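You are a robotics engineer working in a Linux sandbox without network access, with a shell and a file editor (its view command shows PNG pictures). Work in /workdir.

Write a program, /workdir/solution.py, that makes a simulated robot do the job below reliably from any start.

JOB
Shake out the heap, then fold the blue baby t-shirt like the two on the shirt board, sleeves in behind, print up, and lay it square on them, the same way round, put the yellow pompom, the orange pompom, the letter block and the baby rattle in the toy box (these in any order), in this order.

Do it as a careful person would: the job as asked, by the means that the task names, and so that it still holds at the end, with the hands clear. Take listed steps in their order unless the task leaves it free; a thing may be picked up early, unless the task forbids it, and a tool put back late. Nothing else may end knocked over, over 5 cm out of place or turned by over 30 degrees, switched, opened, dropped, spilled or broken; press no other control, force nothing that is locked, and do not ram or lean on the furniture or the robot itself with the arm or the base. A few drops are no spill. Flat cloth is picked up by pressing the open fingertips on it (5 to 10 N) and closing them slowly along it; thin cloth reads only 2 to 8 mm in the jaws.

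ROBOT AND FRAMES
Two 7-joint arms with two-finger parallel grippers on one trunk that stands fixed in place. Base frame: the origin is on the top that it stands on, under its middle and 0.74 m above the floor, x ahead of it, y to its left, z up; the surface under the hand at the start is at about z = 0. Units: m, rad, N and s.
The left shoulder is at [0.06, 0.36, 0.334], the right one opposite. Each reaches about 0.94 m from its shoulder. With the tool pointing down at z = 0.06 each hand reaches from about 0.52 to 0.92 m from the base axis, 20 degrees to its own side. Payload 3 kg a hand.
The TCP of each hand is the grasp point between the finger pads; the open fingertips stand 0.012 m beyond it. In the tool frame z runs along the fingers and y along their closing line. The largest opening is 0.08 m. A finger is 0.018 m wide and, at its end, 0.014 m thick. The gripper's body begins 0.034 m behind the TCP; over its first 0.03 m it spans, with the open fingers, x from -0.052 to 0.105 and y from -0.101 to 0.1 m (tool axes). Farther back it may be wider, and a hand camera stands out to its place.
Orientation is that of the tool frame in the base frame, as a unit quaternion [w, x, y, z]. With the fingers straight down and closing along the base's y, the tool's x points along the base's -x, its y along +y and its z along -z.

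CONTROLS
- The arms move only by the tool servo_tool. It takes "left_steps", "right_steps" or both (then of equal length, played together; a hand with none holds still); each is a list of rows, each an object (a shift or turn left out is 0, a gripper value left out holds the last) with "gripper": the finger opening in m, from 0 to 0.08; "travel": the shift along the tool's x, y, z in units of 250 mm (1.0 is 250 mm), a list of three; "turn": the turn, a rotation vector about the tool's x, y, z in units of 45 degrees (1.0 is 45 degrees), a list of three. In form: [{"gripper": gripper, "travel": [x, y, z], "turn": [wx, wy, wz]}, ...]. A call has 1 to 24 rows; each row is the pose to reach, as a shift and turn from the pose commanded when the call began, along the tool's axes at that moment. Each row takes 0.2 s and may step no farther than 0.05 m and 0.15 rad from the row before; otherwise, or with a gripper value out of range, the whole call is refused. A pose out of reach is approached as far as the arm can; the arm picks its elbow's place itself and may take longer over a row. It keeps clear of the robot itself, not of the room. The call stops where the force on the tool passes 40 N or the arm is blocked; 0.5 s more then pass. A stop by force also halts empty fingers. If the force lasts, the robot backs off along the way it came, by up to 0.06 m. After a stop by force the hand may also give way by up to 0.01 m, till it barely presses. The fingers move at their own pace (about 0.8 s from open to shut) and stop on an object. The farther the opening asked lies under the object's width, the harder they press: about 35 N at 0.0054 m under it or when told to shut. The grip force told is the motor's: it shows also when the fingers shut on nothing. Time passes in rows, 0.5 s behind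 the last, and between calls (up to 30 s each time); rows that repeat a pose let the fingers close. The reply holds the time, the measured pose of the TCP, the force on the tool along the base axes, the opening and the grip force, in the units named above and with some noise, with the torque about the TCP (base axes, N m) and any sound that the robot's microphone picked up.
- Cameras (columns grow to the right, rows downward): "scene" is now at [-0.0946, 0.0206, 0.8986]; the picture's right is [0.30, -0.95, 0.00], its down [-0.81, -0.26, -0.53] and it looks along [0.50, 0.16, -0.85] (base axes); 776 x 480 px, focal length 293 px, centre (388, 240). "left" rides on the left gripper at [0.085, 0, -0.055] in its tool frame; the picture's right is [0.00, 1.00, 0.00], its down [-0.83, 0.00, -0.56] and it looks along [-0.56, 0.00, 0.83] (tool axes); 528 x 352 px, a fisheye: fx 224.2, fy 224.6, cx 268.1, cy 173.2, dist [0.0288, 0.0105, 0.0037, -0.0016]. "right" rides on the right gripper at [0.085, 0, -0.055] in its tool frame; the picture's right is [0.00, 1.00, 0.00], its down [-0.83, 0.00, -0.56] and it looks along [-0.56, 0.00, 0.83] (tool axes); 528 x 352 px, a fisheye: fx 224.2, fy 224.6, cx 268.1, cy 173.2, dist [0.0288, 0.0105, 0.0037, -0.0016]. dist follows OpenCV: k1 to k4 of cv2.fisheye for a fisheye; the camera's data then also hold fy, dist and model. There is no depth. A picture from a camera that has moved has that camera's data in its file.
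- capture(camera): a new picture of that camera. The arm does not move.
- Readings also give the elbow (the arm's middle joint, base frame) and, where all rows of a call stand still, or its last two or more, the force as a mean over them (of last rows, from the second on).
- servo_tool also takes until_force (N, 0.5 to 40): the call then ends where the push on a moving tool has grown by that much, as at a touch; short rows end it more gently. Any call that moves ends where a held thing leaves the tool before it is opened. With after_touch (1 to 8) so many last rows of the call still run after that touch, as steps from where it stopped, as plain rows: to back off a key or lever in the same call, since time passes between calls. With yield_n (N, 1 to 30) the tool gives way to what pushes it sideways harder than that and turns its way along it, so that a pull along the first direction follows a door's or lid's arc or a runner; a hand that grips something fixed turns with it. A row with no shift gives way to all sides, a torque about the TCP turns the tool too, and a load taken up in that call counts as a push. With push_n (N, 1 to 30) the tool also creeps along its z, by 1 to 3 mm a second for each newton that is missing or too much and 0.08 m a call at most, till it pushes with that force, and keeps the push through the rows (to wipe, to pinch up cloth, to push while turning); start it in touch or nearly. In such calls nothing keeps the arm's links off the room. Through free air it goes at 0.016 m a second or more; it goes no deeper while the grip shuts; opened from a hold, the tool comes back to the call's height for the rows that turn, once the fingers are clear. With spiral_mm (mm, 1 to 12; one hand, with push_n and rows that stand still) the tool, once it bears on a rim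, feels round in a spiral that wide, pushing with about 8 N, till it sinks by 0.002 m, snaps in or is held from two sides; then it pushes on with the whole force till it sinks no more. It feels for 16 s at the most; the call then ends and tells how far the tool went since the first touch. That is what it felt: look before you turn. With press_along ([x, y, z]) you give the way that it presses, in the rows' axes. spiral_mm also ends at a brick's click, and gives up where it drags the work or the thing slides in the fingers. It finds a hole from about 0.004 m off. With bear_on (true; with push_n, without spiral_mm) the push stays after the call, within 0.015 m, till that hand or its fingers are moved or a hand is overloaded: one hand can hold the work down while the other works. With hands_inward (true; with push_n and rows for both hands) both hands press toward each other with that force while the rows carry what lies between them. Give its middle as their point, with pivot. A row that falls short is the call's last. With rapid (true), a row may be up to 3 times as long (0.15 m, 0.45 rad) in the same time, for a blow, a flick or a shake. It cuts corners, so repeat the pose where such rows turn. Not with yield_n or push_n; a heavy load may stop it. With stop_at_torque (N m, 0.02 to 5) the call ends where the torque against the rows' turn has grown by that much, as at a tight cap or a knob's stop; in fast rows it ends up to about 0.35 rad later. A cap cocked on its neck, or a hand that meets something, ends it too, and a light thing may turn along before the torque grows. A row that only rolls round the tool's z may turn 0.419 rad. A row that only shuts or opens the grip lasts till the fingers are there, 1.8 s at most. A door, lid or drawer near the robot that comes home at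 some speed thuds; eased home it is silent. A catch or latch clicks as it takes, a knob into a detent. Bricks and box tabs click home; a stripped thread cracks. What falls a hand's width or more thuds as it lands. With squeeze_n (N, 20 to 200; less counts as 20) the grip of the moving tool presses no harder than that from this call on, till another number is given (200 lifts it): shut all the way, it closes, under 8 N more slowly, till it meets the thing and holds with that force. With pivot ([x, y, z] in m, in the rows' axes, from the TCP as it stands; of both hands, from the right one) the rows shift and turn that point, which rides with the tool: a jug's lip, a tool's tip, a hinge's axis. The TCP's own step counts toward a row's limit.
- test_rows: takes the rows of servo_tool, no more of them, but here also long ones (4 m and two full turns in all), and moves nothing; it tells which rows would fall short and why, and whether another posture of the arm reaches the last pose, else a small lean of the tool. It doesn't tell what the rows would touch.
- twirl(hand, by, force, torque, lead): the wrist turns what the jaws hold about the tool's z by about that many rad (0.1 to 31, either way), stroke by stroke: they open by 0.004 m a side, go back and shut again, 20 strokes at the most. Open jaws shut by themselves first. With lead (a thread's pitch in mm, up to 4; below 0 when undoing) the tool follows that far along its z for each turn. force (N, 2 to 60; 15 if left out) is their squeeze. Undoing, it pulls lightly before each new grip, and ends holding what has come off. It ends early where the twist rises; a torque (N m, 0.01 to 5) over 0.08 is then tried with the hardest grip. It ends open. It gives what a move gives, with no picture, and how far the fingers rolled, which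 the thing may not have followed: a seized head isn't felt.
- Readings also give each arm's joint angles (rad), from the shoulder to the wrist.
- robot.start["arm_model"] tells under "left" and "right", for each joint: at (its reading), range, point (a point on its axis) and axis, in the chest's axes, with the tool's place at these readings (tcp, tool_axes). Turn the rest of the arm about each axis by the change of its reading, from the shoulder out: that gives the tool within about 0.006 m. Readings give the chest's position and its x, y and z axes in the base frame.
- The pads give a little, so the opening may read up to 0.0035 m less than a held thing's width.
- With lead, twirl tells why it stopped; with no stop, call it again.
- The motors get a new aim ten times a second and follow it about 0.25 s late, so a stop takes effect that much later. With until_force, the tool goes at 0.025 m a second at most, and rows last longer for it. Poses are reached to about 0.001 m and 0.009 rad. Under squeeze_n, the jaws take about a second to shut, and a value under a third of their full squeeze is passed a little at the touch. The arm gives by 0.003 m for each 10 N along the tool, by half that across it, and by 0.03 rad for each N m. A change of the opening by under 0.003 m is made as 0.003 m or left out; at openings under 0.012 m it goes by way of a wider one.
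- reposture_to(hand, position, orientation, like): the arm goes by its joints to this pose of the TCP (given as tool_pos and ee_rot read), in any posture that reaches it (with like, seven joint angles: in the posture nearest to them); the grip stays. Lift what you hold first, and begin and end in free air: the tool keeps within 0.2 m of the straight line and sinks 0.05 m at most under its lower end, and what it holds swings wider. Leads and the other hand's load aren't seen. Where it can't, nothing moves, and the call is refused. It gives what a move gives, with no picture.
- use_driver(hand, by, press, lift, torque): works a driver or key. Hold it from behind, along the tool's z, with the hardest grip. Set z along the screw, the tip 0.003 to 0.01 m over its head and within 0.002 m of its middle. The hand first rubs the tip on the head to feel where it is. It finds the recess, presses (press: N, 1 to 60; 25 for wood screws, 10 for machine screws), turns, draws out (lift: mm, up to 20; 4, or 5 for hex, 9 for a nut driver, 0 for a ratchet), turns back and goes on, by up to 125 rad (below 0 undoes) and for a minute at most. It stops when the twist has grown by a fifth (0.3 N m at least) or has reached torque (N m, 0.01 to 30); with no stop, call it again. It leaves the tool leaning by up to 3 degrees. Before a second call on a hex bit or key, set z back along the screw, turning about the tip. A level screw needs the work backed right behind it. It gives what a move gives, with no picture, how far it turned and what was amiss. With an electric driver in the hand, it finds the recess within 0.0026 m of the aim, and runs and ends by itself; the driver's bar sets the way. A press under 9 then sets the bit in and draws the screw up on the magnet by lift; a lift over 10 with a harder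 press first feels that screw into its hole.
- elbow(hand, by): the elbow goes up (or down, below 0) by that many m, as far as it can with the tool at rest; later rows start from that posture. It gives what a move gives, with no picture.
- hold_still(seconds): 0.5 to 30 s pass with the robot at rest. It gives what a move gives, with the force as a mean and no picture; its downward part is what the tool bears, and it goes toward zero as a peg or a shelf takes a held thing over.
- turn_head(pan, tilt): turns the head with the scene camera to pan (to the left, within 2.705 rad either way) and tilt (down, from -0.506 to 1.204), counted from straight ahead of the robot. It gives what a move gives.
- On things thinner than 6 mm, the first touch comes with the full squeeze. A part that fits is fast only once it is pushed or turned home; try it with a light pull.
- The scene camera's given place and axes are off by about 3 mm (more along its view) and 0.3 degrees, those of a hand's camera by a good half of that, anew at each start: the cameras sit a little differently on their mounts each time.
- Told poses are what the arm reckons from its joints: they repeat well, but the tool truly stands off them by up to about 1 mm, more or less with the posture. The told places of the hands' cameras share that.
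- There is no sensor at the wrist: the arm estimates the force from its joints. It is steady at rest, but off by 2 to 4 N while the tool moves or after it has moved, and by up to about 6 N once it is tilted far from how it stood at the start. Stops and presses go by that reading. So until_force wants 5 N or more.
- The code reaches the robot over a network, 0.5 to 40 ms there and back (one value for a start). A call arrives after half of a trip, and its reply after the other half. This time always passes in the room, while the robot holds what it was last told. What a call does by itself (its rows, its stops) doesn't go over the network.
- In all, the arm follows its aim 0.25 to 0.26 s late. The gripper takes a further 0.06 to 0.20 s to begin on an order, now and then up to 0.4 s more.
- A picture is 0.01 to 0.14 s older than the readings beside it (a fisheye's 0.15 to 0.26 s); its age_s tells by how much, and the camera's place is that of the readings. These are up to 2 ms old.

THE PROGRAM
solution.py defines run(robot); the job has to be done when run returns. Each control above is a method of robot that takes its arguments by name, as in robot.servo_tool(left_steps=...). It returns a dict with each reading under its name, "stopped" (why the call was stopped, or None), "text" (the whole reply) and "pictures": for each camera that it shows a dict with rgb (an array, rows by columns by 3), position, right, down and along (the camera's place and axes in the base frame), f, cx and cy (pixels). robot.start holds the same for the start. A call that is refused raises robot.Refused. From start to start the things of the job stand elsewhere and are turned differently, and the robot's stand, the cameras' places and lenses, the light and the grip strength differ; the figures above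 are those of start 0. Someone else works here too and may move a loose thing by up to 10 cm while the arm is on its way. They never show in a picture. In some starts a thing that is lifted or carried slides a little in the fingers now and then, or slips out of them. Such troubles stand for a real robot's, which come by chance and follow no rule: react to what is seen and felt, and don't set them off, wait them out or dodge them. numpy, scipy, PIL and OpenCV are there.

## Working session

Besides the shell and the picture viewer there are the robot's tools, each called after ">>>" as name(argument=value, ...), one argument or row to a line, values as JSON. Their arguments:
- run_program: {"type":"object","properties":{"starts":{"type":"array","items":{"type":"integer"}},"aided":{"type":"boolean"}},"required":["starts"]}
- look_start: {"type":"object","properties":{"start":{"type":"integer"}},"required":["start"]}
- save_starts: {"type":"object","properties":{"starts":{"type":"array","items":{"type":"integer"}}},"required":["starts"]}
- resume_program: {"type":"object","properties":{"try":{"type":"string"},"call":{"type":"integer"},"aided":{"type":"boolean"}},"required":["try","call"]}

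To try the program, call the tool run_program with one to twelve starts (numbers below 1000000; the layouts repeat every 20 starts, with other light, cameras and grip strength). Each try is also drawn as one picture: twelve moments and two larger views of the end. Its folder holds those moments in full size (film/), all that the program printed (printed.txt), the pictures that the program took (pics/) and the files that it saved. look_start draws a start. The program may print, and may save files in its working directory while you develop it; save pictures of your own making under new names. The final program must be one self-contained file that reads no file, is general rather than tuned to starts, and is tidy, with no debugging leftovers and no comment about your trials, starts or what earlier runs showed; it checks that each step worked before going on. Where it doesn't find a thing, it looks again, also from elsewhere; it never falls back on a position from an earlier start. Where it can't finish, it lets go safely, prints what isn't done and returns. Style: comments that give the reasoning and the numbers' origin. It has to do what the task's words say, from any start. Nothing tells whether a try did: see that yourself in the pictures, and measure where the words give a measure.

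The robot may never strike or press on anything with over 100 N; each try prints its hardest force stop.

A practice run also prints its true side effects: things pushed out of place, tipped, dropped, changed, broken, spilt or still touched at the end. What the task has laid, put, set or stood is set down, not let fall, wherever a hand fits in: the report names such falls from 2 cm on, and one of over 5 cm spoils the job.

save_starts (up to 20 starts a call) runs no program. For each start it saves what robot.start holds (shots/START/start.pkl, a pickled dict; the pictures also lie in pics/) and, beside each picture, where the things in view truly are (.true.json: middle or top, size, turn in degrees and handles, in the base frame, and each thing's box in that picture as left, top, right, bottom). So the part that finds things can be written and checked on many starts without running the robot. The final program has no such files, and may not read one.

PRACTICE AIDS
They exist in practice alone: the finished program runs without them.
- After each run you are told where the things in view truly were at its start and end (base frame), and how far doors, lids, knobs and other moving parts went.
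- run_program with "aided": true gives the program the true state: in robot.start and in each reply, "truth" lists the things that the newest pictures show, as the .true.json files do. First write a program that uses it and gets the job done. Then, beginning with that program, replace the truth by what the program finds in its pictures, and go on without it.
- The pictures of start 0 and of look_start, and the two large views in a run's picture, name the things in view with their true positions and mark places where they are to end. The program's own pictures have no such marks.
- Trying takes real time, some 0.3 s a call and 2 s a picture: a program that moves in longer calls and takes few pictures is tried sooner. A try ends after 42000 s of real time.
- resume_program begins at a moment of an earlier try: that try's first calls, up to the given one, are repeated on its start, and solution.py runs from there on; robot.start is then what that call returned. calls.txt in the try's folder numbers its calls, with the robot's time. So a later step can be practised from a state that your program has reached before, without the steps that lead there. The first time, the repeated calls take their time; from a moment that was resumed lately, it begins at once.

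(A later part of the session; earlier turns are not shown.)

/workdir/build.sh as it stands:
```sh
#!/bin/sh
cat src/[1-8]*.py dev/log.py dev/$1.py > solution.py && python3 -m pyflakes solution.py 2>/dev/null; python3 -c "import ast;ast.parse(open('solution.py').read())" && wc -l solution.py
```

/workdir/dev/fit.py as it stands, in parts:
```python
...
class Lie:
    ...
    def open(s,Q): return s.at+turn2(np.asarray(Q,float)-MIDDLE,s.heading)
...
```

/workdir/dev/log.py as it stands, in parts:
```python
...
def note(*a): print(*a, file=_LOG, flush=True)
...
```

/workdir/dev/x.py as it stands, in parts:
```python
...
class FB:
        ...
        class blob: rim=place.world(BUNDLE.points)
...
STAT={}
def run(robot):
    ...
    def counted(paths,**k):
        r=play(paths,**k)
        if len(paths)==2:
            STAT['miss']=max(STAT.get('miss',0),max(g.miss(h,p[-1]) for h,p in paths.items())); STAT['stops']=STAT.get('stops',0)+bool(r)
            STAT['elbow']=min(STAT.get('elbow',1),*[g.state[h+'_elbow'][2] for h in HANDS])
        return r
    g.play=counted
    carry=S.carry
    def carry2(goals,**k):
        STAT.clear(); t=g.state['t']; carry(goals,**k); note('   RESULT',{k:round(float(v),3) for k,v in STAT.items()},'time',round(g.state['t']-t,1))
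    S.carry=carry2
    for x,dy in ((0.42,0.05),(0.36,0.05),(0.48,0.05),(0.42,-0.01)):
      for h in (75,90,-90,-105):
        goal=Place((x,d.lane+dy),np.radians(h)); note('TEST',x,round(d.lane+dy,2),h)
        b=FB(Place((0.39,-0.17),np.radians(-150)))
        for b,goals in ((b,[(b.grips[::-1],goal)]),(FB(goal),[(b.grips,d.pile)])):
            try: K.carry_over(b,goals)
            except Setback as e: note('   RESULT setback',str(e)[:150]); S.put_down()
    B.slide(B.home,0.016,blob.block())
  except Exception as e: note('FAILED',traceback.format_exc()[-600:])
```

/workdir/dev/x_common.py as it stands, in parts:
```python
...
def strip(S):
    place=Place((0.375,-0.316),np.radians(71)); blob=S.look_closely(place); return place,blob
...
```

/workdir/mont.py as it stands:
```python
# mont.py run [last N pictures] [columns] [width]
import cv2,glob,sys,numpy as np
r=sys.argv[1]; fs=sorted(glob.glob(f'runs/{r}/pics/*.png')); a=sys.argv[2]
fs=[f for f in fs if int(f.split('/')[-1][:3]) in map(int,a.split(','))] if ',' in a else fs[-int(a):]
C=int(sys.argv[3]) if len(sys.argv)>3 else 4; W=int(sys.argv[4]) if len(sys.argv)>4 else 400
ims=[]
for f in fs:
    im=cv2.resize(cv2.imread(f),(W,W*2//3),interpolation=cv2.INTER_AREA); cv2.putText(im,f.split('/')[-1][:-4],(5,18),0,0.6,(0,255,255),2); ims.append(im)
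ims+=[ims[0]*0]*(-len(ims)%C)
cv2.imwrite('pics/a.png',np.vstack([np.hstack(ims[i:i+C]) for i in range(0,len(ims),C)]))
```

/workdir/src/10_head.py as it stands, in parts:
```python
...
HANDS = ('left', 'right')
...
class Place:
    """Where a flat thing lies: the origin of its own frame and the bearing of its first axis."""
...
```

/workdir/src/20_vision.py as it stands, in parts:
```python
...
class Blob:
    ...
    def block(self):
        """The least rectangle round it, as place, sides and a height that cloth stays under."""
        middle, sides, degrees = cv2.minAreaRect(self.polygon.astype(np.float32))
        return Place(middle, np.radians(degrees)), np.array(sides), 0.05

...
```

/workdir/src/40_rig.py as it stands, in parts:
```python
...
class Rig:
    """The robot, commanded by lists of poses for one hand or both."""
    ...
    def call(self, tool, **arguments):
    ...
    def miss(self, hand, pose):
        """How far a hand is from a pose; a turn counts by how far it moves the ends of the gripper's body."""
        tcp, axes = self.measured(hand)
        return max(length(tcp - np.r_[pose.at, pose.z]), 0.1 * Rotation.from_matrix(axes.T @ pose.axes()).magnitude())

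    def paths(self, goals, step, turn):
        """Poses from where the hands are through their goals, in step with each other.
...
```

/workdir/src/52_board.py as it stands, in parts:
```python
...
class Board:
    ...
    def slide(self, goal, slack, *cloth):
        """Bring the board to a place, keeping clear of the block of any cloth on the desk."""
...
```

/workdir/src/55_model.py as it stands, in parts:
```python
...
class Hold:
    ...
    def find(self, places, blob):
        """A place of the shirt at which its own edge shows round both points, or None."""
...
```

```bash
cd /workdir; cat > dev/r35.py <<'E'
import re,sys
for s in sys.argv[2:]:
    print('==',s); out=''
    for l in open(f'runs/{sys.argv[1]}_start{s}/log.txt'):
        if l.startswith('TEST'): print(out); out=' '.join(l.split()[1:]).ljust(16)
        elif l.startswith('hop to'): out+=' |'+re.search(r'leans (\[.*?\])',l)[1].replace(' ','').replace('0.','.')
        elif 'RESULT' in l:
            if 'setback' in l: out+=' |X '+l.split('setback')[1].strip()[4:40]
            else:
                d=eval(l[l.index('{'):l.index('}')+1]); out+=f" m{d['miss']*1000:.0f} s{d['stops']:.0f} e{d['elbow']:.2f} t{l.split()[-1]}"
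        elif l.startswith(('FAILED','SETBACK')): out+=l[:200]
    print(out)
E
python3 dev/r35.py 035 0 5 11 12 16; tail -5 runs/035_start2/log.txt | cut -c1-300
```

```text
== 0

0.42 -0.06 75    |[.24,.32,.32,.32] m2 s0 e0.48 t9.4 |[.32,.24,.24,.32] m2 s0 e0.43 t10.7
0.42 -0.06 90    |[.24,.32,.24,.32] m1 s0 e0.47 t10.1 |[.32,.32,.24,.32] |X hands did not get where they were se
0.42 -0.06 -90   |[.24,.32,.32,.0] m243 s1 e0.39 t13.3 |X arms cannot carry the folded shirt o
0.42 -0.06 -105  |[.24,.32,.32,.0] m1 s0 e0.50 t8.8 |X arms cannot carry the folded shirt o
0.36 -0.06 75    |[.24,.32,.32,.32] m1 s0 e0.51 t9.6 |[.32,.24,.24,.32] m2 s0 e0.43 t9.1
0.36 -0.06 90    |[.24,.32,.32,.24] m3 s0 e0.52 t8.9 |[.32,.24,.24,.32] m3 s0 e0.42 t9.8
0.36 -0.06 -90   |[.24,.32,.24,.0] m1 s0 e0.36 t9.1 |X arms cannot carry the folded shirt o
0.36 -0.06 -105  |[.24,.32,.32,.0] m1 s0 e0.54 t8.9 |X arms cannot carry the folded shirt o
0.48 -0.06 75    |[.24,.32,.32,.32] m2 s0 e0.44 t9.5 |[.32,.24,.24,.32] m1 s0 e0.42 t10.6
0.48 -0.06 90    |[.24,.32,.24,.32] m1 s0 e0.43 t10.4 |[.32,.32,.24,.32] m2 s0 e0.45 t11.1
0.48 -0.06 -90   |[.24,.32,.32,.0] m152 s0 e0.35 t16.3 |X arms cannot carry the folded shirt o
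0.48 -0.06 -105  |X arms cannot carry the folded shirt o |X arms cannot carry the folded shirt o
0.42 -0.12 75    |[.24,.32,.32,.24] m2 s0 e0.43 t9.6 |[.32,.24,.24,.32] m2 s0 e0.41 t10.4
0.42 -0.12 90    |[.24,.32,.32,.24] m2 s0 e0.45 t9.8 |[.32,.32,.24,.32] m2 s0 e0.40 t8.6
0.42 -0.12 -90   |[.24,.32,.32,.32] m1 s0 e0.55 t7.0 |[.32,.24,.24,.32] m2 s0 e0.46 t8.6
0.42 -0.12 -105  |[.24,.32,.32,.24] m1 s0 e0.56 t8.6 |[.32,.12,.24,.32] m2 s0 e0.41 t9.5
== 5

0.42 -0.09 75    |[.24,.32,.32,.32] m2 s0 e0.46 t9.4 |[.32,.24,.32,.24] m2 s0 e0.46 t8.9
0.42 -0.09 90    |[.24,.32,.24,.32] m2 s0 e0.47 t9.5 |[.32,.24,.32,.24] m104 s0 e0.44 t12.1
0.42 -0.09 -90   |[.24,.32,.32,.0] m220 s1 e0.35 t15.5 |X arms cannot carry the folded shirt o
0.42 -0.09 -105  |X arms cannot carry the folded shirt o |X arms cannot carry the folded shirt o
0.36 -0.09 75    |[.24,.32,.32,.24] m2 s0 e0.49 t9.6 |[.32,.24,.32,.24] m1 s0 e0.41 t8.9
0.36 -0.09 90    |[.24,.32,.32,.12] m2 s0 e0.45 t10.2 |[.32,.24,.32,.24] m3 s0 e0.40 t9.3
0.36 -0.09 -90   |[.24,.32,.32,.0] m133 s0 e0.42 t14.0 |X arms cannot carry the folded shirt o
0.36 -0.09 -105  |[.24,.32,.24,.32] m1 s0 e0.57 t8.6 |X arms cannot carry the folded shirt o
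0.48 -0.09 75    |[.24,.32,.32,.32] m2 s0 e0.42 t9.5 |[.32,.24,.32,.24] m2 s0 e0.42 t8.8
0.48 -0.09 90    |[.24,.32,.24,.32] m2 s0 e0.43 t9.3 |[.32,.24,.32,.24] m2 s0 e0.45 t9.2
0.48 -0.09 -90   |X arms cannot carry the folded shirt o |X arms cannot carry the folded shirt o
0.48 -0.09 -105  |X arms cannot carry the folded shirt o |X arms cannot carry the folded shirt o
0.42 -0.15 75    |[.24,.32,.32,.24] m1 s0 e0.41 t9.9 |[.32,.0,.32,.24] |X hands did not get where they were se
0.42 -0.15 90    |[.24,.32,.32,.24] m2 s0 e0.43 t9.3 |[.32,.32,.32,.24] m2 s0 e0.41 t8.6
0.42 -0.15 -90   |[.24,.32,.32,.32] m1 s0 e0.56 t7.2 |[.12,.32,.32,.24] m2 s0 e0.46 t8.9
0.42 -0.15 -105  |[.24,.32,.32,.24] m2 s0 e0.55 t7.2 |[.32,.12,.32,.24] |X hands did not get where they were se
== 11

0.42 -0.11 75    |[.12,.24,.32,.32] |X hands did not get where they were se |[.32,.24,.32,.24] m2 s0 e0.42 t8.8
0.42 -0.11 90    |[.12,.24,.32,.24] m227 s0 e0.39 t19.5 |[.32,.32,.32,.24] m2 s0 e0.43 t9.0
0.42 -0.11 -90   |[.12,.24,.32,.0] |X hands did not get where they were se |X arms cannot carry the folded shirt o
0.42 -0.11 -105  |[.12,.24,.12,.32] m1 s0 e0.49 t7.5 |X arms cannot carry the folded shirt o
0.36 -0.11 75    |[.12,.24,.32,.24] |X hands did not get where they were se |[.32,.24,.32,.24] m2 s0 e0.41 t9.0
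0.36 -0.11 90    |[.12,.24,.32,.12] m1 s0 e0.46 t9.7 |[.24,.32,.32,.24] m2 s0 e0.46 t9.1
0.36 -0.11 -90   |[.12,.24,.24,.0] |X hands did not get where they were se |X arms cannot carry the folded shirt o
0.36 -0.11 -105  |[.12,.24,.12,.32] m152 s0 e0.52 t16.2 |X arms cannot carry the folded shirt o
0.48 -0.11 75    |[.12,.24,.32,.32] |X hands did not get where they were se |[.32,.24,.32,.24] m1 s0 e0.44 t9.7
0.48 -0.11 90    |[.12,.24,.24,.32] m2 s0 e0.38 t8.9 |[.32,.32,.32,.24] m1 s0 e0.41 t9.1
0.48 -0.11 -90   |[.12,.24,.32,.12] m220 s0 e0.42 t19.3 |X arms cannot carry the folded shirt o
0.48 -0.11 -105  |[.12,.24,.12,.12] m87 s0 e0.35 t15.6 |X arms cannot carry the folded shirt o
0.42 -0.17 75    |[.12,.24,.32,.24] |X hands did not get where they were se |[.32,.0,.32,.24] |X hands did not get where they were se
0.42 -0.17 90    |[.12,.24,.32,.12] |X hands did not get where they were se |X arms cannot carry the folded shirt o
0.42 -0.17 -90   |[.12,.24,.32,.32] |X hands did not get where they were se |[.32,.12,.32,.24] m2 s0 e0.46 t8.6
0.42 -0.17 -105  |[.12,.24,.32,.24] m118 s0 e0.43 t14.5 |[.32,.12,.32,.24] m2 s0 e0.41 t9.6
== 12

0.42 0.04 75     |[.24,.32,.32,.32] m2 s0 e0.53 t9.5 |[.24,.32,.32,.24] m2 s0 e0.43 t10.7
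0.42 0.04 90     |[.24,.32,.24,.32] m1 s0 e0.52 t8.9 |[.32,.24,.32,.24] m2 s0 e0.43 t10.4
0.42 0.04 -90    |[.24,.32,.32,.12] m135 s0 e0.47 t14.9 |X arms cannot carry the folded shirt o
0.42 0.04 -105   |[.24,.32,.12,.12] m187 s0 e0.45 t12.9 |X arms cannot carry the folded shirt o
0.36 0.04 75     |[.24,.32,.32,.32] m1 s0 e0.53 t9.8 |[.24,.32,.32,.24] m2 s0 e0.45 t10.4
0.36 0.04 90     |[.24,.32,.24,.32] m2 s0 e0.52 t9.6 |[.32,.24,.32,.24] m3 s0 e0.42 t10.2
0.36 0.04 -90    |[.24,.32,.24,.0] m1 s0 e0.45 t9.4 |X arms cannot carry the folded shirt o
0.36 0.04 -105   |[.24,.32,.12,.12] m1 s0 e0.50 t8.9 |X arms cannot carry the folded shirt o
0.48 0.04 75     |[.24,.32,.32,.32] m2 s0 e0.46 t11.8 |[.24,.32,.32,.24] m2 s0 e0.43 t9.8
0.48 0.04 90     |[.24,.32,.32,.32] m2 s0 e0.47 t9.6 |[.32,.24,.32,.24] m2 s0 e0.42 t10.4
0.48 0.04 -90    |[.24,.32,.32,.24] m1 s0 e0.44 t7.3 |X arms cannot carry the folded shirt o
0.48 0.04 -105   |X arms cannot carry the folded shirt o |X arms cannot carry the folded shirt o
0.42 -0.02 75    |[.24,.32,.32,.32] m1 s0 e0.50 t10.4 |[.32,.24,.32,.24] m1 s0 e0.42 t9.5
0.42 -0.02 90    |[.24,.32,.24,.32] m1 s0 e0.47 t10.6 |[.32,.24,.32,.24] m1 s0 e0.43 t10.0
0.42 -0.02 -90   |[.24,.32,.32,.24] m1 s0 e0.53 t9.4 |[.24,.32,.32,.24] m4 s0 e0.46 t8.9
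0.42 -0.02 -105  |[.24,.32,.32,.24] m1 s0 e0.54 t7.1 |X arms cannot carry the folded shirt o
== 16

0.42 -0.02 75    |[.24,.32,.32,.32] m1 s0 e0.50 t9.5 |[.32,.24,.32,.24] m2 s0 e0.43 t11.0
0.42 -0.02 90    |[.24,.32,.24,.32] m2 s0 e0.48 t9.4 |[.32,.24,.32,.24] m1 s0 e0.43 t11.1
0.42 -0.02 -90   |[.24,.32,.32,.0] m139 s0 e0.41 t13.8 |X arms cannot carry the folded shirt o
0.42 -0.02 -105  |[.24,.32,.12,.32] m110 s0 e0.49 t12.0 |X arms cannot carry the folded shirt o
0.36 -0.02 75    |[.24,.32,.32,.32] m1 s0 e0.48 t10.5 |[.24,.32,.32,.24] m80 s0 e0.45 t12.0
0.36 -0.02 90    |[.24,.32,.24,.32] m1 s0 e0.54 t8.8 |[.32,.24,.32,.24] m2 s0 e0.42 t10.4
0.36 -0.02 -90   |[.24,.32,.24,.0] m2 s0 e0.42 t8.9 |X arms cannot carry the folded shirt o
0.36 -0.02 -105  |[.24,.32,.12,.32] m2 s0 e0.55 t9.7 |X arms cannot carry the folded shirt o
0.48 -0.02 75    |[.24,.32,.32,.32] m1 s0 e0.47 t9.6 |[.32,.24,.32,.24] m2 s0 e0.45 t9.8
0.48 -0.02 90    |[.24,.32,.24,.32] m2 s0 e0.44 t9.6 |[.32,.32,.32,.24] m1 s0 e0.42 t9.7
0.48 -0.02 -90   |[.24,.32,.32,.24] m1 s0 e0.51 t7.3 |X arms cannot carry the folded shirt o
0.48 -0.02 -105  |X arms cannot carry the folded shirt o |X arms cannot carry the folded shirt o
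0.42 -0.08 75    |[.24,.32,.32,.32] m2 s0 e0.47 t9.4 |[.32,.24,.32,.24] m2 s0 e0.41 t8.8
0.42 -0.08 90    |[.24,.32,.24,.32] m1 s0 e0.48 t10.3 |[.32,.32,.32,.24] m1 s0 e0.39 t10.2
0.42 -0.08 -90   |[.24,.32,.32,.32] m1 s0 e0.55 t7.0 |[.24,.32,.32,.24] m2 s0 e0.46 t9.7
0.42 -0.08 -105  |[.24,.32,.32,.24] m1 s0 e0.55 t7.0 |X arms cannot carry the folded shirt o
    ~~~~~~~^^^^^^^^^^^^^^^^^^^^^^^^^^^^^^^^^^^^^^^^^^
  File "solution.py", line 840, in slide
    raise Setback('the shirt board does not go where it is pushed')
<run_path>.Setback: the shirt board does not go where it is pushed
```

```bash
cd /workdir && python3 - <<'E'
import re
def show(s,key,n=1,maxl=22):
    L=open(f'runs/035_start{s}/log.txt').read().split('TEST')
    for b in L[1:]:
        if b.strip().startswith(key):
            part=b.split('hop to')[n].split('\n')
            print('==',s,key,part[0][:150])
            for l in part[1:maxl]:
                print(re.sub(r'\[\d+s ','[',l)[:260])
                if 'RESULT' in l: break
show(0,'0.42 -0.06 90',2); show(11,'0.42 -0.11 75',1); show(5,'0.42 -0.09 90',2); show(16,'0.36 -0.02 75',2)
E
grep -n "board\|push\|slide" runs/035_start2/log.txt | cut -c1-150 | tail -32
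```

```text
== 0 0.42 -0.06 90  [ 0.381 -0.415] -1.0 crossing [90. -1.] leans [0.32, 0.32, 0.24, 0.32] costs [0.064 0.014]
   #110 [t=207.0] 24 l:[0.32,-0.149,0.141] Fz-0 w39.9 e0.53 r:[0.518,-0.148,0.14] Fz-1 w39.9 e0.59  
   #111 [t=208.1] 3 l:[0.35,-0.148,0.045] Fz0 w39.9 e0.49 r:[0.488,-0.147,0.045] Fz-0 w39.9 e0.55  
   #112 [t=209.4] 4 l:[0.36,-0.128,0.018] Fz0 w0.0 e0.48 r:[0.481,-0.128,0.018] Fz-0 w0.0 e0.53  
   #113 [t=214.7] 24 l:[0.422,-0.204,0.266] Fz0 w0.0 e0.59 r:[0.491,-0.3,0.267] Fz-0 w0.0 e0.65  
   #114 [t=218.3] 18 l:[0.376,-0.354,0.167] Fz-0 w0.0 e0.47 r:[0.361,-0.474,0.149] Fz1 w0.0 e0.65  SHORT
   #115 [t=219.8] 7 l:[0.367,-0.355,0.153] Fz0 w0.0 e0.48 r:[0.354,-0.474,0.135] Fz1 w0.0 e0.65  SHORT
   #116 [t=220.5] 6 l:[0.368,-0.354,0.153] Fz0 w0.0 e0.48 r:[0.351,-0.474,0.137] Fz1 w0.0 e0.66  SHORT
   #117 [t=221.2] 6 l:[0.368,-0.354,0.153] Fz0 w0.0 e0.48 r:[0.35,-0.474,0.133] Fz1 w0.0 e0.66  SHORT
   #118 [t=221.9] 6 l:[0.368,-0.355,0.153] Fz0 w0.0 e0.48 r:[0.349,-0.474,0.131] Fz1 w0.0 e0.66  SHORT
   RESULT setback the hands did not get where they were sent: None
== 11 0.42 -0.11 75  [ 0.42  -0.108] 75.0 crossing [  30. -105.] leans [0.12, 0.24, 0.32, 0.32] costs [0.032 0.08 ]
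   #63 [t=101.2] 15 l:[0.438,-0.066,0.147] Fz0 w40.0 e0.60 r:[0.51,-0.206,0.14] Fz-3 w39.9 e0.63  SHORT
   #64 [t=101.9] 3 l:[0.438,-0.066,0.147] Fz-0 w40.0 e0.60 r:[0.51,-0.206,0.14] Fz-3 w39.9 e0.63  SHORT
   #65 [t=102.7] 3 l:[0.438,-0.066,0.147] Fz-0 w40.0 e0.60 r:[0.509,-0.206,0.14] Fz-2 w39.9 e0.63  SHORT
   #66 [t=103.4] 3 l:[0.438,-0.066,0.147] Fz0 w40.0 e0.60 r:[0.509,-0.206,0.14] Fz-2 w39.9 e0.63  SHORT
   #67 [t=104.2] 3 l:[0.438,-0.066,0.147] Fz-0 w40.0 e0.60 r:[0.508,-0.206,0.14] Fz-1 w39.9 e0.63  SHORT
   RESULT setback the hands did not get where they were sent: None
== 5 0.42 -0.09 90  [ 0.377 -0.423] -0.0 crossing [90. -0.] leans [0.32, 0.24, 0.32, 0.24] costs [0.065 0.014]
   #123 [t=224.6] 24 l:[0.322,-0.171,0.138] Fz-1 w40.0 e0.55 r:[0.508,-0.171,0.138] Fz-0 w40.0 e0.61  
   #124 [t=225.8] 3 l:[0.351,-0.173,0.046] Fz-0 w40.0 e0.50 r:[0.487,-0.172,0.045] Fz1 w40.0 e0.56  
   #125 [t=227.1] 4 l:[0.36,-0.152,0.018] Fz-0 w0.0 e0.49 r:[0.479,-0.153,0.018] Fz0 w0.0 e0.54  
   #126 [t=232.4] 24 l:[0.42,-0.218,0.265] Fz-1 w0.0 e0.59 r:[0.49,-0.315,0.267] Fz0 w0.0 e0.65  
   #127 [t=237.1] 17 l:[0.372,-0.363,0.168] Fz-2 w0.0 e0.48 r:[0.359,-0.483,0.148] Fz-0 w0.0 e0.66  SHORT
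   #128 [t=239.2] 8 l:[0.331,-0.362,0.073] Fz-1 w0.0 e0.44 r:[0.33,-0.483,0.073] Fz0 w0.0 e0.65  
   RESULT {'miss': 0.104, 'stops': 0.0, 'elbow': 0.436} time 12.1
== 16 0.36 -0.02 75  [ 0.379 -0.427] 0.0 crossing [75.  0.] leans [0.24, 0.32, 0.32, 0.24] costs [0.047 0.014]
   #161 [t=302.5] 22 l:[0.252,-0.084,0.142] Fz-0 w40.0 e0.60 r:[0.434,-0.13,0.142] Fz0 w40.0 e0.64  
   #162 [t=303.6] 3 l:[0.273,-0.088,0.044] Fz-0 w40.0 e0.55 r:[0.406,-0.125,0.045] Fz0 w40.0 e0.60  
   #163 [t=304.9] 4 l:[0.286,-0.072,0.019] Fz1 w0.0 e0.54 r:[0.401,-0.102,0.018] Fz0 w0.0 e0.58  
   #164 [t=310.3] 24 l:[0.408,-0.193,0.266] Fz-0 w0.0 e0.60 r:[0.467,-0.296,0.266] Fz-1 w0.0 e0.66  
   #165 [t=314.6] 19 l:[0.36,-0.368,0.148] Fz1 w0.0 e0.47 r:[0.347,-0.488,0.13] Fz-0 w0.0 e0.66  SHORT
   #166 [t=316.9] 6 l:[0.332,-0.367,0.072] Fz0 w0.0 e0.45 r:[0.332,-0.488,0.073] Fz0 w0.0 e0.65  
   RESULT {'miss': 0.08, 'stops': 0.0, 'elbow': 0.451} time 12.0
18:push [ 1.571 -0.5    0.176] to [ 0.396 -0.518] -1.0
25:board [ 0.396 -0.514] -0.4
34:   #28 [185s t=41.1] 7 push_n r:[0.446,-0.015,0.022] Fz6 w7.7 e0.57  
44:slide to [ 0.38 -0.42] 0.0
48:board [ 0.397 -0.515] -0.1
49:push [4.712 5.5   0.029] to [ 0.395 -0.486] 9.0
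56:board [ 0.395 -0.491] 6.7
57:push [1.571 0.    0.036] to [ 0.399 -0.526] 6.7
64:board [ 0.398 -0.525] 6.8
65:push [4.712 5.5   0.015] to [ 0.396 -0.511] 11.5
72:board [ 0.396 -0.515] 9.9
73:push [4.712 0.    0.015] to [ 0.393 -0.5  ] 9.9
80:board [ 0.396 -0.507] 9.3
81:push [ 4.712 -1.     0.015] to [ 0.394 -0.492] 8.5
88:board [ 0.396 -0.498] 7.6
89:push [ 1.571 -0.5    0.015] to [ 0.398 -0.512] 7.2
96:board [ 0.399 -0.511] 7.5
97:push [4.712 2.    0.015] to [ 0.397 -0.496] 9.2
104:board [ 0.396 -0.501] 8.8
105:push [ 1.571 -0.5    0.022] to [ 0.4   -0.523] 8.2
112:board [ 0.399 -0.521] 8.2
113:push [4.712 5.5   0.015] to [ 0.396 -0.506] 12.9
120:board [ 0.398 -0.51 ] 11.6
121:push [ 4.712 -2.5    0.022] to [ 0.394 -0.489] 8.4
128:board [ 0.395 -0.496] 8.5
129:push [ 1.571 -0.5    0.015] to [ 0.397 -0.511] 8.1
136:board [ 0.395 -0.511] 7.4
137:push [4.712 2.    0.015] to [ 0.393 -0.496] 9.1
143:    B.slide(Place((0.38,-0.42),0),0.022,blob.block())
145:  File "solution.py", line 840, in slide
146:    raise Setback('the shirt board does not go where it is pushed')
147:<run_path>.Setback: the shirt board does not go where it is pushed
```

```bash
cd /workdir && sed -n 112,118p runs/035_start0/calls.txt | cut -c1-400; head -c 1500 dev/kin.py; grep -n "test:" runs/035_start0/log.txt | head -8 | cut -c1-330; grep -l "'elbow'" dev/*.py bak/*/*.py runs/*/solution.py | head
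```

```text
112 209.4 s servo_tool
113 214.7 s servo_tool
114 218.3 s servo_tool
115 219.8 s servo_tool
116 220.5 s servo_tool
117 221.2 s servo_tool
118 221.9 s servo_tool
import pickle, numpy as np
from scipy.spatial.transform import Rotation as Rot
from scipy.optimize import least_squares
ST=pickle.load(open('/workdir/shots/0/start.pkl','rb')); AM=ST['arm_model']; CH=np.array(ST['chest position'])
def fk(hand,q):
    m=AM[hand]; R,t=np.eye(3),np.zeros(3); pts=[]; axs=[]
    for p,ax,at,a in zip(map(np.array,m['point']),map(np.array,m['axis']),m['at'],q):
        pts.append(R@p+t+CH); axs.append(R@ax)
        r=Rot.from_rotvec(ax*(a-at)).as_matrix(); t=t+R@(p-r@p); R=R@r
    return R@np.array(m['tcp'])+t+CH, R@np.array(m['tool_axes']).T, np.array(pts), np.array(axs)
def swing(hand,q):
    _,_,P,_=fk(hand,q); s,e,w=P[1],P[3],P[4]; u=(w-s)/np.linalg.norm(w-s); up=np.array([0,0,1.])-u[2]*u; up/=np.linalg.norm(up)
    return np.arctan2((e-s)@np.cross(up,u),(e-s)@up)     # >0: elbow to the left
def ik(hand,p,R,sw,q0):
    def f(q):
        a,B,_,_=fk(hand,q); return np.r_[a-p,0.3*Rot.from_matrix(B@R.T).as_rotvec(),0.1*(swing(hand,q)-sw)]
    r=least_squares(f,q0,bounds=np.array(AM[hand]['range']).T); return r.x,np.abs(r.fun).max()
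144:   #126 test: left hand would fall short: row 15 (row 15: the arm would meet the other arm; short by 0.013 m and 0.332 rad; another posture of the arm reaches the last pose)
164:   #146 test: left hand would fall short: row 15 (row 15: the arm would meet the other arm; short by 0.005 m and 0.209 rad; another posture of the arm reaches the last pose)
192:   #173 test: right hand would fall short: row 4, 5 (row 4: joint 2, 4 at its end (1 is at the shoulder); short by 0.348 m and 0.559 rad; another posture of the arm reaches the last pose)
253:   #237 test: left hand would fall short: row 15 (row 15: the arm would meet the other arm; short by 0.01 m and 0.209 rad; another posture of the arm reaches the last pose)
323:   #309 test: left hand would fall short: row 17, 18, 19 (row 17: the arm would meet the other arm; short by 0.04 m and 0.314 rad; another posture of the arm reaches the last pose)
324:   #310 test: left hand would fall short: row 15 (row 15: the arm would meet the other arm; short by 0.038 m and 0.401 rad; another posture of the arm reaches the last pose)
345:   #331 test: left hand would fall short: row 15, 16, 17, 18, 19 (row 15: the arm would meet the other arm; short by 0.018 m and 0.175 rad; another posture of the arm reaches the last pose)
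346:   #332 test: left hand would fall short: row 17, 18, 19 (row 17: the arm would meet the other arm; short by 0.027 m and 0.227 rad; another posture of the arm reaches the last pose)
dev/e8.py
dev/r35.py
dev/x.py
runs/011_start0/solution.py
runs/011_start1/solution.py
runs/011_start2/solution.py
runs/011_start3/solution.py
runs/011_start4/solution.py
runs/011_start5/solution.py
runs/035_start0/solution.py
```

```bash
cd /workdir && python3 mont.py 035_start0 1 1 2>/dev/null; grep -n "elbow" dev/e8.py | head -5; python3 - <<'E'
import pickle,numpy as np
st=pickle.load(open('/workdir/shots/0/start.pkl','rb')); np.set_printoptions(precision=3,suppress=True)
for h in ('left','right'):
    m=st['arm_model'][h]; print(h,np.array(m['range']).tolist()); print(np.array(m['point']).round(3).tolist(), m['tcp'])
E
ls runs/035_start0/film | head -20
```

```text
22:            F.write(json.dumps({'kind':'real','G':{h:J(G[h]) for h in G},'text':t,'n':n,'reply':s['text'],'stopped':s['stopped'],'got':{h:J(g.pose(h)) for h in G},'q':{h:list(s[h+'_joint angles']) for h in G},'elbow':{h:list(s[h+'_elbow']) for h in G}})+'\n'); F.flush()
left [[-2.86234, 2.86234], [-1.72788, 1.72788], [-2.86234, 2.86234], [0.10472, 3.03687], [-2.86234, 2.86234], [-0.57596, 3.12414], [-3.64774, 2.07694]]
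[[0.06, 0.36, 0.0], [0.06, 0.36, 0.0], [-0.059, 0.343, 0.292], [0.017, 0.353, 0.324], [0.382, 0.403, 0.188], [0.382, 0.403, 0.188], [0.47, 0.415, 0.081]] [0.4695, 0.4147, -0.0187]
right [[-2.86234, 2.86234], [-1.72788, 1.72788], [-2.86234, 2.86234], [0.10472, 3.03687], [-2.86234, 2.86234], [-0.57596, 3.12414], [-3.64774, 2.07694]]
[[0.06, -0.36, 0.0], [0.06, -0.36, 0.0], [0.069, -0.355, 0.316], [0.138, -0.31, 0.313], [0.456, -0.1, 0.218], [0.456, -0.1, 0.218], [0.529, -0.052, 0.111]] [0.5291, -0.0515, 0.0111]
00_0s.png
01_31s.png
02_64s.png
03_104s.png
04_150s.png
05_218s.png
06_312s.png
07_439s.png
08_604s.png
09_708s.png
10_830s.png
11_929s.png
```

```bash
cd /workdir && python3 - <<'E'
p='/workdir/dev/log.py'; s=open(p).read()
s=s.replace("""    return r
Rig.call""","""        if 'out of reach' in r.get('text', '') or 'blocked' in (l['stopped'] or ''):
            note('      WHY', r['text'][:r['text'].find('t: ')][:330].replace('\\n', ' '), '|', *[np.round(l[h + '_joint angles'], 2).tolist() for h in hs], *[np.round(l[h + '_elbow'], 2).tolist() for h in hs])
    return r
Rig.call""")
open(p,'w').write(s)
p='/workdir/dev/x.py'; s=open(p).read()
s=s.replace("""        if len(paths)==2:
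""","""        if len(paths)==2:
            if LANE%2==0 and max(g.miss(h,p[-1]) for h,p in paths.items())>0.006:
                for h in HANDS:
                    try: g.call('elbow',hand=h,by=0.15)
                    except Setback as e: note('   elbow',e)
                STAT['raised']=STAT.get('raised',0)+1
""")
s=s.replace("""    for x,dy in ((0.42,0.05),(0.36,0.05),(0.48,0.05),(0.42,-0.01)):
      for h in (75,90,-90,-105):""","""    for x,dy in ((0.42,0.05),(0.36,0.05),(0.39,0.08),(0.48,0.05)):
      for h in (90,75):""")
s=s.replace("b=FB(Place((0.39,-0.17),np.radians(-150)))","b=FB(Place((0.39,max(by-0.45,-0.19)),np.radians(-150)))")
s=s.replace("    B.slide(B.home,0.016,blob.block())\n","")
open(p,'w').write(s)
E
./build.sh x
```

```text
1955 solution.py
```

>>> run_program(
  starts=[0,5,16,11,6,14],
  aided=true,
)

```text
start 0: the program ran to its end; ended at 544 s after 267 calls; force stops 0; side effects: pile board was pushed out of place; picture: runs/036_start0/film.png
truly, at the start (base frame, m): blue baby t-shirt middle [0.462, -0.074, 0.03], its own corners (two of the hem, then the upper outer ends) [[0.477, -0.103, 0.001], [0.414, -0.128, 0.002], [0.385, -0.109, 0.001], [0.524, -0.022, 0.001]], the middle of its top edge [0.426, -0.087, 0.034], 22% lying open; pompom middle [0.229, 0.216, 0.028], turned 178.0 degrees; toy box top [0.472, 0.168, 0.01], turned -92.0 degrees; pompom middle [0.245, 0.13, 0.028], turned -92.0 degrees; letter block middle [0.339, 0.235, 0.024], turned -84.0 degrees; baby rattle middle [0.335, 0.131, 0.021], turned -98.0 degrees; light switch rocker middle [0.786, 0.4, 0.453], turned to 7.0 degrees (shut -7.0, open 7.0); toy box middle [0.472, 0.168, 0.031], turned -92.0 degrees; toy board middle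 [0.382, 0.171, 0.003], turned -92.0 degrees; sewing tub middle [0.678, 0.201, 0.035], turned -90.0 degrees
truly, at the end (base frame, m): blue baby t-shirt middle [0.69, -0.562, 0.033], its own corners (two of the hem, then the upper outer ends) [[0.671, -0.531, 0.001], [0.651, -0.517, 0.002], [0.657, -0.48, 0.009], [0.772, -0.528, 0.017]], the middle of its top edge [0.621, -0.61, 0.031], 20% lying open; pompom middle [0.229, 0.216, 0.028], turned 178.0 degrees; toy box top [0.472, 0.168, 0.01], turned -92.0 degrees; pompom middle [0.245, 0.13, 0.028], turned -92.0 degrees; letter block middle [0.339, 0.235, 0.024], turned -84.0 degrees; baby rattle middle [0.335, 0.131, 0.021], turned -98.0 degrees; folded baby t-shirt middle [0.38, -0.429, 0.036], turned -88.0 degrees; folded baby t-shirt middle [0.386, -0.428, 0.016], turned -89.0 degrees; shirt board middle [0.383, -0.426, 0.003], turned -89.0 degrees; toy board middle [0.382, 0.171, 0.003], turned -92.0 degrees; toy box middle [0.472, 0.168, 0.031], turned -92.0 degrees; light switch rocker middle [0.786, 0.4, 0.453], turned to 7.0 degrees (shut -7.0, open 7.0); sewing tub middle [0.678, 0.201, 0.035], turned -90.0 degrees
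truly, parts that move: light switch rocker turns from -7 (shut) to 7 (open) degrees: 7 at the start, 7 to 7 on the way, 7 at the end

start 5: the program ran to its end; ended at 703 s after 331 calls; force stops 1, the hardest at 40 N; side effects: pile board was pushed out of place; picture: runs/036_start5/film.png
truly, at the start (base frame, m): blue baby t-shirt middle [0.416, -0.076, 0.034], its own corners (two of the hem, then the upper outer ends) [[0.455, -0.124, 0.002], [0.44, -0.095, 0.002], [0.467, 0.002, 0.006], [0.326, -0.114, 0.001]], the middle of its top edge [0.373, 0.003, 0.007], 23% lying open; pompom middle [0.197, 0.217, 0.028], turned -95.0 degrees; toy box top [0.416, 0.146, 0.01], turned -95.0 degrees; pompom middle [0.194, 0.131, 0.028], turned -85.0 degrees; letter block middle [0.288, 0.22, 0.024], turned -87.0 degrees; baby rattle middle [0.278, 0.117, 0.021], turned -101.0 degrees; light switch rocker middle [0.736, 0.4, 0.453], turned to 7.0 degrees (shut -7.0, open 7.0); toy box middle [0.416, 0.146, 0.031], turned -95.0 degrees; sewing tub middle [0.629, 0.18, 0.035], turned -90.0 degrees; toy board middle [0.327, 0.154, 0.003], turned -95.0 degrees
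truly, at the end (base frame, m): blue baby t-shirt middle [0.607, -0.566, 0.032], its own corners (two of the hem, then the upper outer ends) [[0.632, -0.598, 0.002], [0.639, -0.57, 0.001], [0.6, -0.52, 0.002], [0.605, -0.646, 0.001]], the middle of its top edge [0.552, -0.59, 0.002], 20% lying open; pompom middle [0.197, 0.217, 0.028], turned -95.0 degrees; toy box top [0.416, 0.146, 0.01], turned -95.0 degrees; pompom middle [0.194, 0.131, 0.028], turned -85.0 degrees; letter block middle [0.288, 0.22, 0.024], turned -87.0 degrees; baby rattle middle [0.278, 0.117, 0.021], turned -101.0 degrees; folded baby t-shirt middle [0.377, -0.42, 0.036], turned -91.0 degrees; folded baby t-shirt middle [0.382, -0.421, 0.016], turned -93.0 degrees; shirt board middle [0.38, -0.417, 0.003], turned -91.0 degrees; toy box middle [0.416, 0.146, 0.031], turned -95.0 degrees; toy board middle [0.327, 0.154, 0.003], turned -95.0 degrees; light switch rocker middle [0.736, 0.4, 0.453], turned to 7.0 degrees (shut -7.0, open 7.0); sewing tub middle [0.629, 0.18, 0.035], turned -90.0 degrees
truly, parts that move: light switch rocker turns from -7 (shut) to 7 (open) degrees: 7 at the start, 7 to 7 on the way, 7 at the end

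start 16: the program ran to its end; ended at 593 s after 297 calls; force stops 0; side effects: none; picture: runs/036_start16/film.png
truly, at the start (base frame, m): blue baby t-shirt middle [0.446, -0.035, 0.03], its own corners (two of the hem, then the upper outer ends) [[0.431, -0.007, 0.001], [0.494, 0.018, 0.002], [0.523, -0.001, 0.001], [0.384, -0.088, 0.002]], the middle of its top edge [0.482, -0.023, 0.034], 22% lying open; pompom middle [0.254, 0.255, 0.028], turned -90.0 degrees; toy box top [0.479, 0.205, 0.01], turned -90.0 degrees; pompom middle [0.254, 0.16, 0.028], turned -90.0 degrees; letter block middle [0.334, 0.256, 0.024], turned -36.0 degrees; baby rattle middle [0.344, 0.163, 0.021], turned -96.0 degrees; toy box middle [0.479, 0.205, 0.031], turned -90.0 degrees; toy board middle [0.389, 0.205, 0.003], turned -90.0 degrees; light switch rocker middle [0.785, 0.45, 0.453], turned to 7.0 degrees (shut -7.0, open 7.0); sewing tub middle [0.679, 0.23, 0.035], turned -90.0 degrees
truly, at the end (base frame, m): blue baby t-shirt middle [0.689, -0.51, 0.029], its own corners (two of the hem, then the upper outer ends) [[0.715, -0.491, 0.002], [0.779, -0.484, 0.002], [0.75, -0.526, 0.001], [0.591, -0.505, 0.001]], the middle of its top edge [0.725, -0.538, 0.033], 22% lying open; pompom middle [0.254, 0.255, 0.028], turned -90.0 degrees; toy box top [0.479, 0.205, 0.01], turned -90.0 degrees; pompom middle [0.254, 0.16, 0.028], turned -90.0 degrees; letter block middle [0.334, 0.256, 0.024], turned -36.0 degrees; baby rattle middle [0.344, 0.163, 0.021], turned -96.0 degrees; folded baby t-shirt middle [0.379, -0.429, 0.036], turned -91.0 degrees; folded baby t-shirt middle [0.384, -0.429, 0.016], turned -92.0 degrees; shirt board middle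 [0.383, -0.426, 0.003], turned -92.0 degrees; toy board middle [0.389, 0.205, 0.003], turned -90.0 degrees; toy box middle [0.479, 0.205, 0.031], turned -90.0 degrees; sewing tub middle [0.679, 0.23, 0.035], turned -90.0 degrees; light switch rocker middle [0.785, 0.45, 0.453], turned to 7.0 degrees (shut -7.0, open 7.0)
truly, parts that move: light switch rocker turns from -7 (shut) to 7 (open) degrees: 7 at the start, 7 to 7 on the way, 7 at the end

start 11: the program ran to its end; ended at 559 s after 263 calls; force stops 0; side effects: pile board was pushed out of place; picture: runs/036_start11/film.png
truly, at the start (base frame, m): blue baby t-shirt middle [0.446, -0.085, 0.03], its own corners (two of the hem, then the upper outer ends) [[0.431, -0.057, 0.001], [0.494, -0.032, 0.002], [0.523, -0.051, 0.001], [0.384, -0.138, 0.001]], the middle of its top edge [0.482, -0.073, 0.034], 22% lying open; pompom middle [0.248, 0.172, 0.028], turned -90.0 degrees; toy box top [0.473, 0.12, 0.01], turned -90.0 degrees; pompom middle [0.248, 0.077, 0.028], turned -90.0 degrees; letter block middle [0.338, 0.183, 0.024], turned -82.0 degrees; baby rattle middle [0.338, 0.079, 0.021], turned -96.0 degrees; light switch rocker middle [0.785, 0.4, 0.453], turned to 7.0 degrees (shut -7.0, open 7.0); sewing tub middle [0.676, 0.172, 0.035], turned -91.0 degrees; toy box middle [0.473, 0.12, 0.031], turned -90.0 degrees; toy board middle [0.383, 0.121, 0.003], turned -90.0 degrees
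truly, at the end (base frame, m): blue baby t-shirt middle [0.683, -0.6, 0.031], its own corners (two of the hem, then the upper outer ends) [[0.705, -0.578, 0.001], [0.756, -0.575, 0.002], [0.746, -0.617, 0.001], [0.594, -0.597, 0.002]], the middle of its top edge [0.715, -0.622, 0.026], 20% lying open; pompom middle [0.248, 0.172, 0.028], turned -90.0 degrees; toy box top [0.473, 0.12, 0.01], turned -90.0 degrees; pompom middle [0.248, 0.077, 0.028], turned -90.0 degrees; letter block middle [0.338, 0.183, 0.024], turned -82.0 degrees; baby rattle middle [0.338, 0.079, 0.021], turned -96.0 degrees; folded baby t-shirt middle [0.381, -0.424, 0.036], turned -88.0 degrees; folded baby t-shirt middle [0.387, -0.423, 0.016], turned -89.0 degrees; shirt board middle [0.382, -0.425, 0.003], turned -90.0 degrees; toy box middle [0.473, 0.12, 0.031], turned -90.0 degrees; toy board middle [0.383, 0.121, 0.003], turned -90.0 degrees; light switch rocker middle [0.785, 0.4, 0.453], turned to 7.0 degrees (shut -7.0, open 7.0); sewing tub middle [0.676, 0.172, 0.035], turned -91.0 degrees
truly, parts that move: light switch rocker turns from -7 (shut) to 7 (open) degrees: 7 at the start, 7 to 7 on the way, 7 at the end

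start 6: the program ran to its end; ended at 561 s after 277 calls; force stops 0; side effects: pile board was pushed out of place; picture: runs/036_start6/film.png
truly, at the start (base frame, m): blue baby t-shirt middle [0.462, -0.074, 0.03], its own corners (two of the hem, then the upper outer ends) [[0.477, -0.103, 0.001], [0.414, -0.128, 0.002], [0.385, -0.109, 0.001], [0.524, -0.021, 0.001]], the middle of its top edge [0.426, -0.087, 0.034], 22% lying open; pompom middle [0.254, 0.205, 0.028], turned -90.0 degrees; toy box top [0.479, 0.155, 0.01], turned -90.0 degrees; pompom middle [0.254, 0.11, 0.028], turned -90.0 degrees; letter block middle [0.332, 0.198, 0.024], turned 14.0 degrees; baby rattle middle [0.344, 0.113, 0.021], turned -96.0 degrees; toy box middle [0.479, 0.155, 0.031], turned -90.0 degrees; light switch rocker middle [0.785, 0.4, 0.453], turned to 7.0 degrees (shut -7.0, open 7.0); sewing tub middle [0.679, 0.18, 0.035], turned -90.0 degrees; toy board middle [0.389, 0.155, 0.003], turned -90.0 degrees
truly, at the end (base frame, m): blue baby t-shirt middle [0.7, -0.548, 0.039], its own corners (two of the hem, then the upper outer ends) [[0.711, -0.532, 0.001], [0.671, -0.537, 0.002], [0.661, -0.498, 0.001], [0.751, -0.489, 0.004]], the middle of its top edge [0.639, -0.548, 0.053], 17% lying open; pompom middle [0.254, 0.205, 0.028], turned -90.0 degrees; toy box top [0.479, 0.155, 0.01], turned -90.0 degrees; pompom middle [0.254, 0.11, 0.028], turned -90.0 degrees; letter block middle [0.332, 0.198, 0.024], turned 14.0 degrees; baby rattle middle [0.344, 0.113, 0.021], turned -96.0 degrees; folded baby t-shirt middle [0.379, -0.423, 0.036], turned -89.0 degrees; folded baby t-shirt middle [0.385, -0.422, 0.016], turned -90.0 degrees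; shirt board middle [0.382, -0.42, 0.003], turned -89.0 degrees; toy board middle [0.389, 0.155, 0.003], turned -90.0 degrees; toy box middle [0.479, 0.155, 0.031], turned -90.0 degrees; light switch rocker middle [0.785, 0.4, 0.453], turned to 7.0 degrees (shut -7.0, open 7.0); sewing tub middle [0.679, 0.18, 0.035], turned -90.0 degrees
truly, parts that move: light switch rocker turns from -7 (shut) to 7 (open) degrees: 7 at the start, 7 to 7 on the way, 7 at the end

start 14: the program ran to its end; ended at 562 s after 267 calls; force stops 0; side effects: pile board was pushed out of place; picture: runs/036_start14/film.png
truly, at the start (base frame, m): blue baby t-shirt middle [0.442, -0.083, 0.034], its own corners (two of the hem, then the upper outer ends) [[0.403, -0.036, 0.002], [0.418, -0.065, 0.002], [0.391, -0.162, 0.006], [0.533, -0.045, 0.001]], the middle of its top edge [0.485, -0.163, 0.007], 23% lying open; pompom middle [0.232, 0.24, 0.028], turned -26.0 degrees; toy box top [0.467, 0.199, 0.01], turned -91.0 degrees; pompom middle [0.256, 0.139, 0.028], turned -27.0 degrees; letter block middle [0.333, 0.264, 0.024], turned -83.0 degrees; baby rattle middle [0.331, 0.16, 0.021], turned -97.0 degrees; sewing tub middle [0.675, 0.163, 0.035], turned -90.0 degrees; toy box middle [0.467, 0.199, 0.031], turned -91.0 degrees; light switch rocker middle [0.785, 0.4, 0.453], turned to 7.0 degrees (shut -7.0, open 7.0); toy board middle [0.377, 0.201, 0.003], turned -91.0 degrees
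truly, at the end (base frame, m): blue baby t-shirt middle [0.685, -0.518, 0.034], its own corners (two of the hem, then the upper outer ends) [[0.638, -0.504, 0.007], [0.639, -0.514, 0.003], [0.721, -0.563, 0.001], [0.675, -0.452, 0.001]], the middle of its top edge [0.75, -0.519, 0.003], 21% lying open; pompom middle [0.232, 0.24, 0.028], turned -26.0 degrees; toy box top [0.467, 0.199, 0.01], turned -91.0 degrees; pompom middle [0.256, 0.139, 0.028], turned -27.0 degrees; letter block middle [0.333, 0.264, 0.024], turned -83.0 degrees; baby rattle middle [0.331, 0.16, 0.021], turned -97.0 degrees; folded baby t-shirt middle [0.379, -0.428, 0.036], turned -89.0 degrees; folded baby t-shirt middle [0.385, -0.428, 0.016], turned -90.0 degrees; shirt board middle [0.383, -0.425, 0.003], turned -90.0 degrees; toy box middle [0.467, 0.199, 0.031], turned -91.0 degrees; toy board middle [0.377, 0.201, 0.003], turned -91.0 degrees; light switch rocker middle [0.785, 0.4, 0.453], turned to 7.0 degrees (shut -7.0, open 7.0)
truly, parts that move: light switch rocker turns from -7 (shut) to 7 (open) degrees: 7 at the start, 7 to 7 on the way, 7 at the end
```

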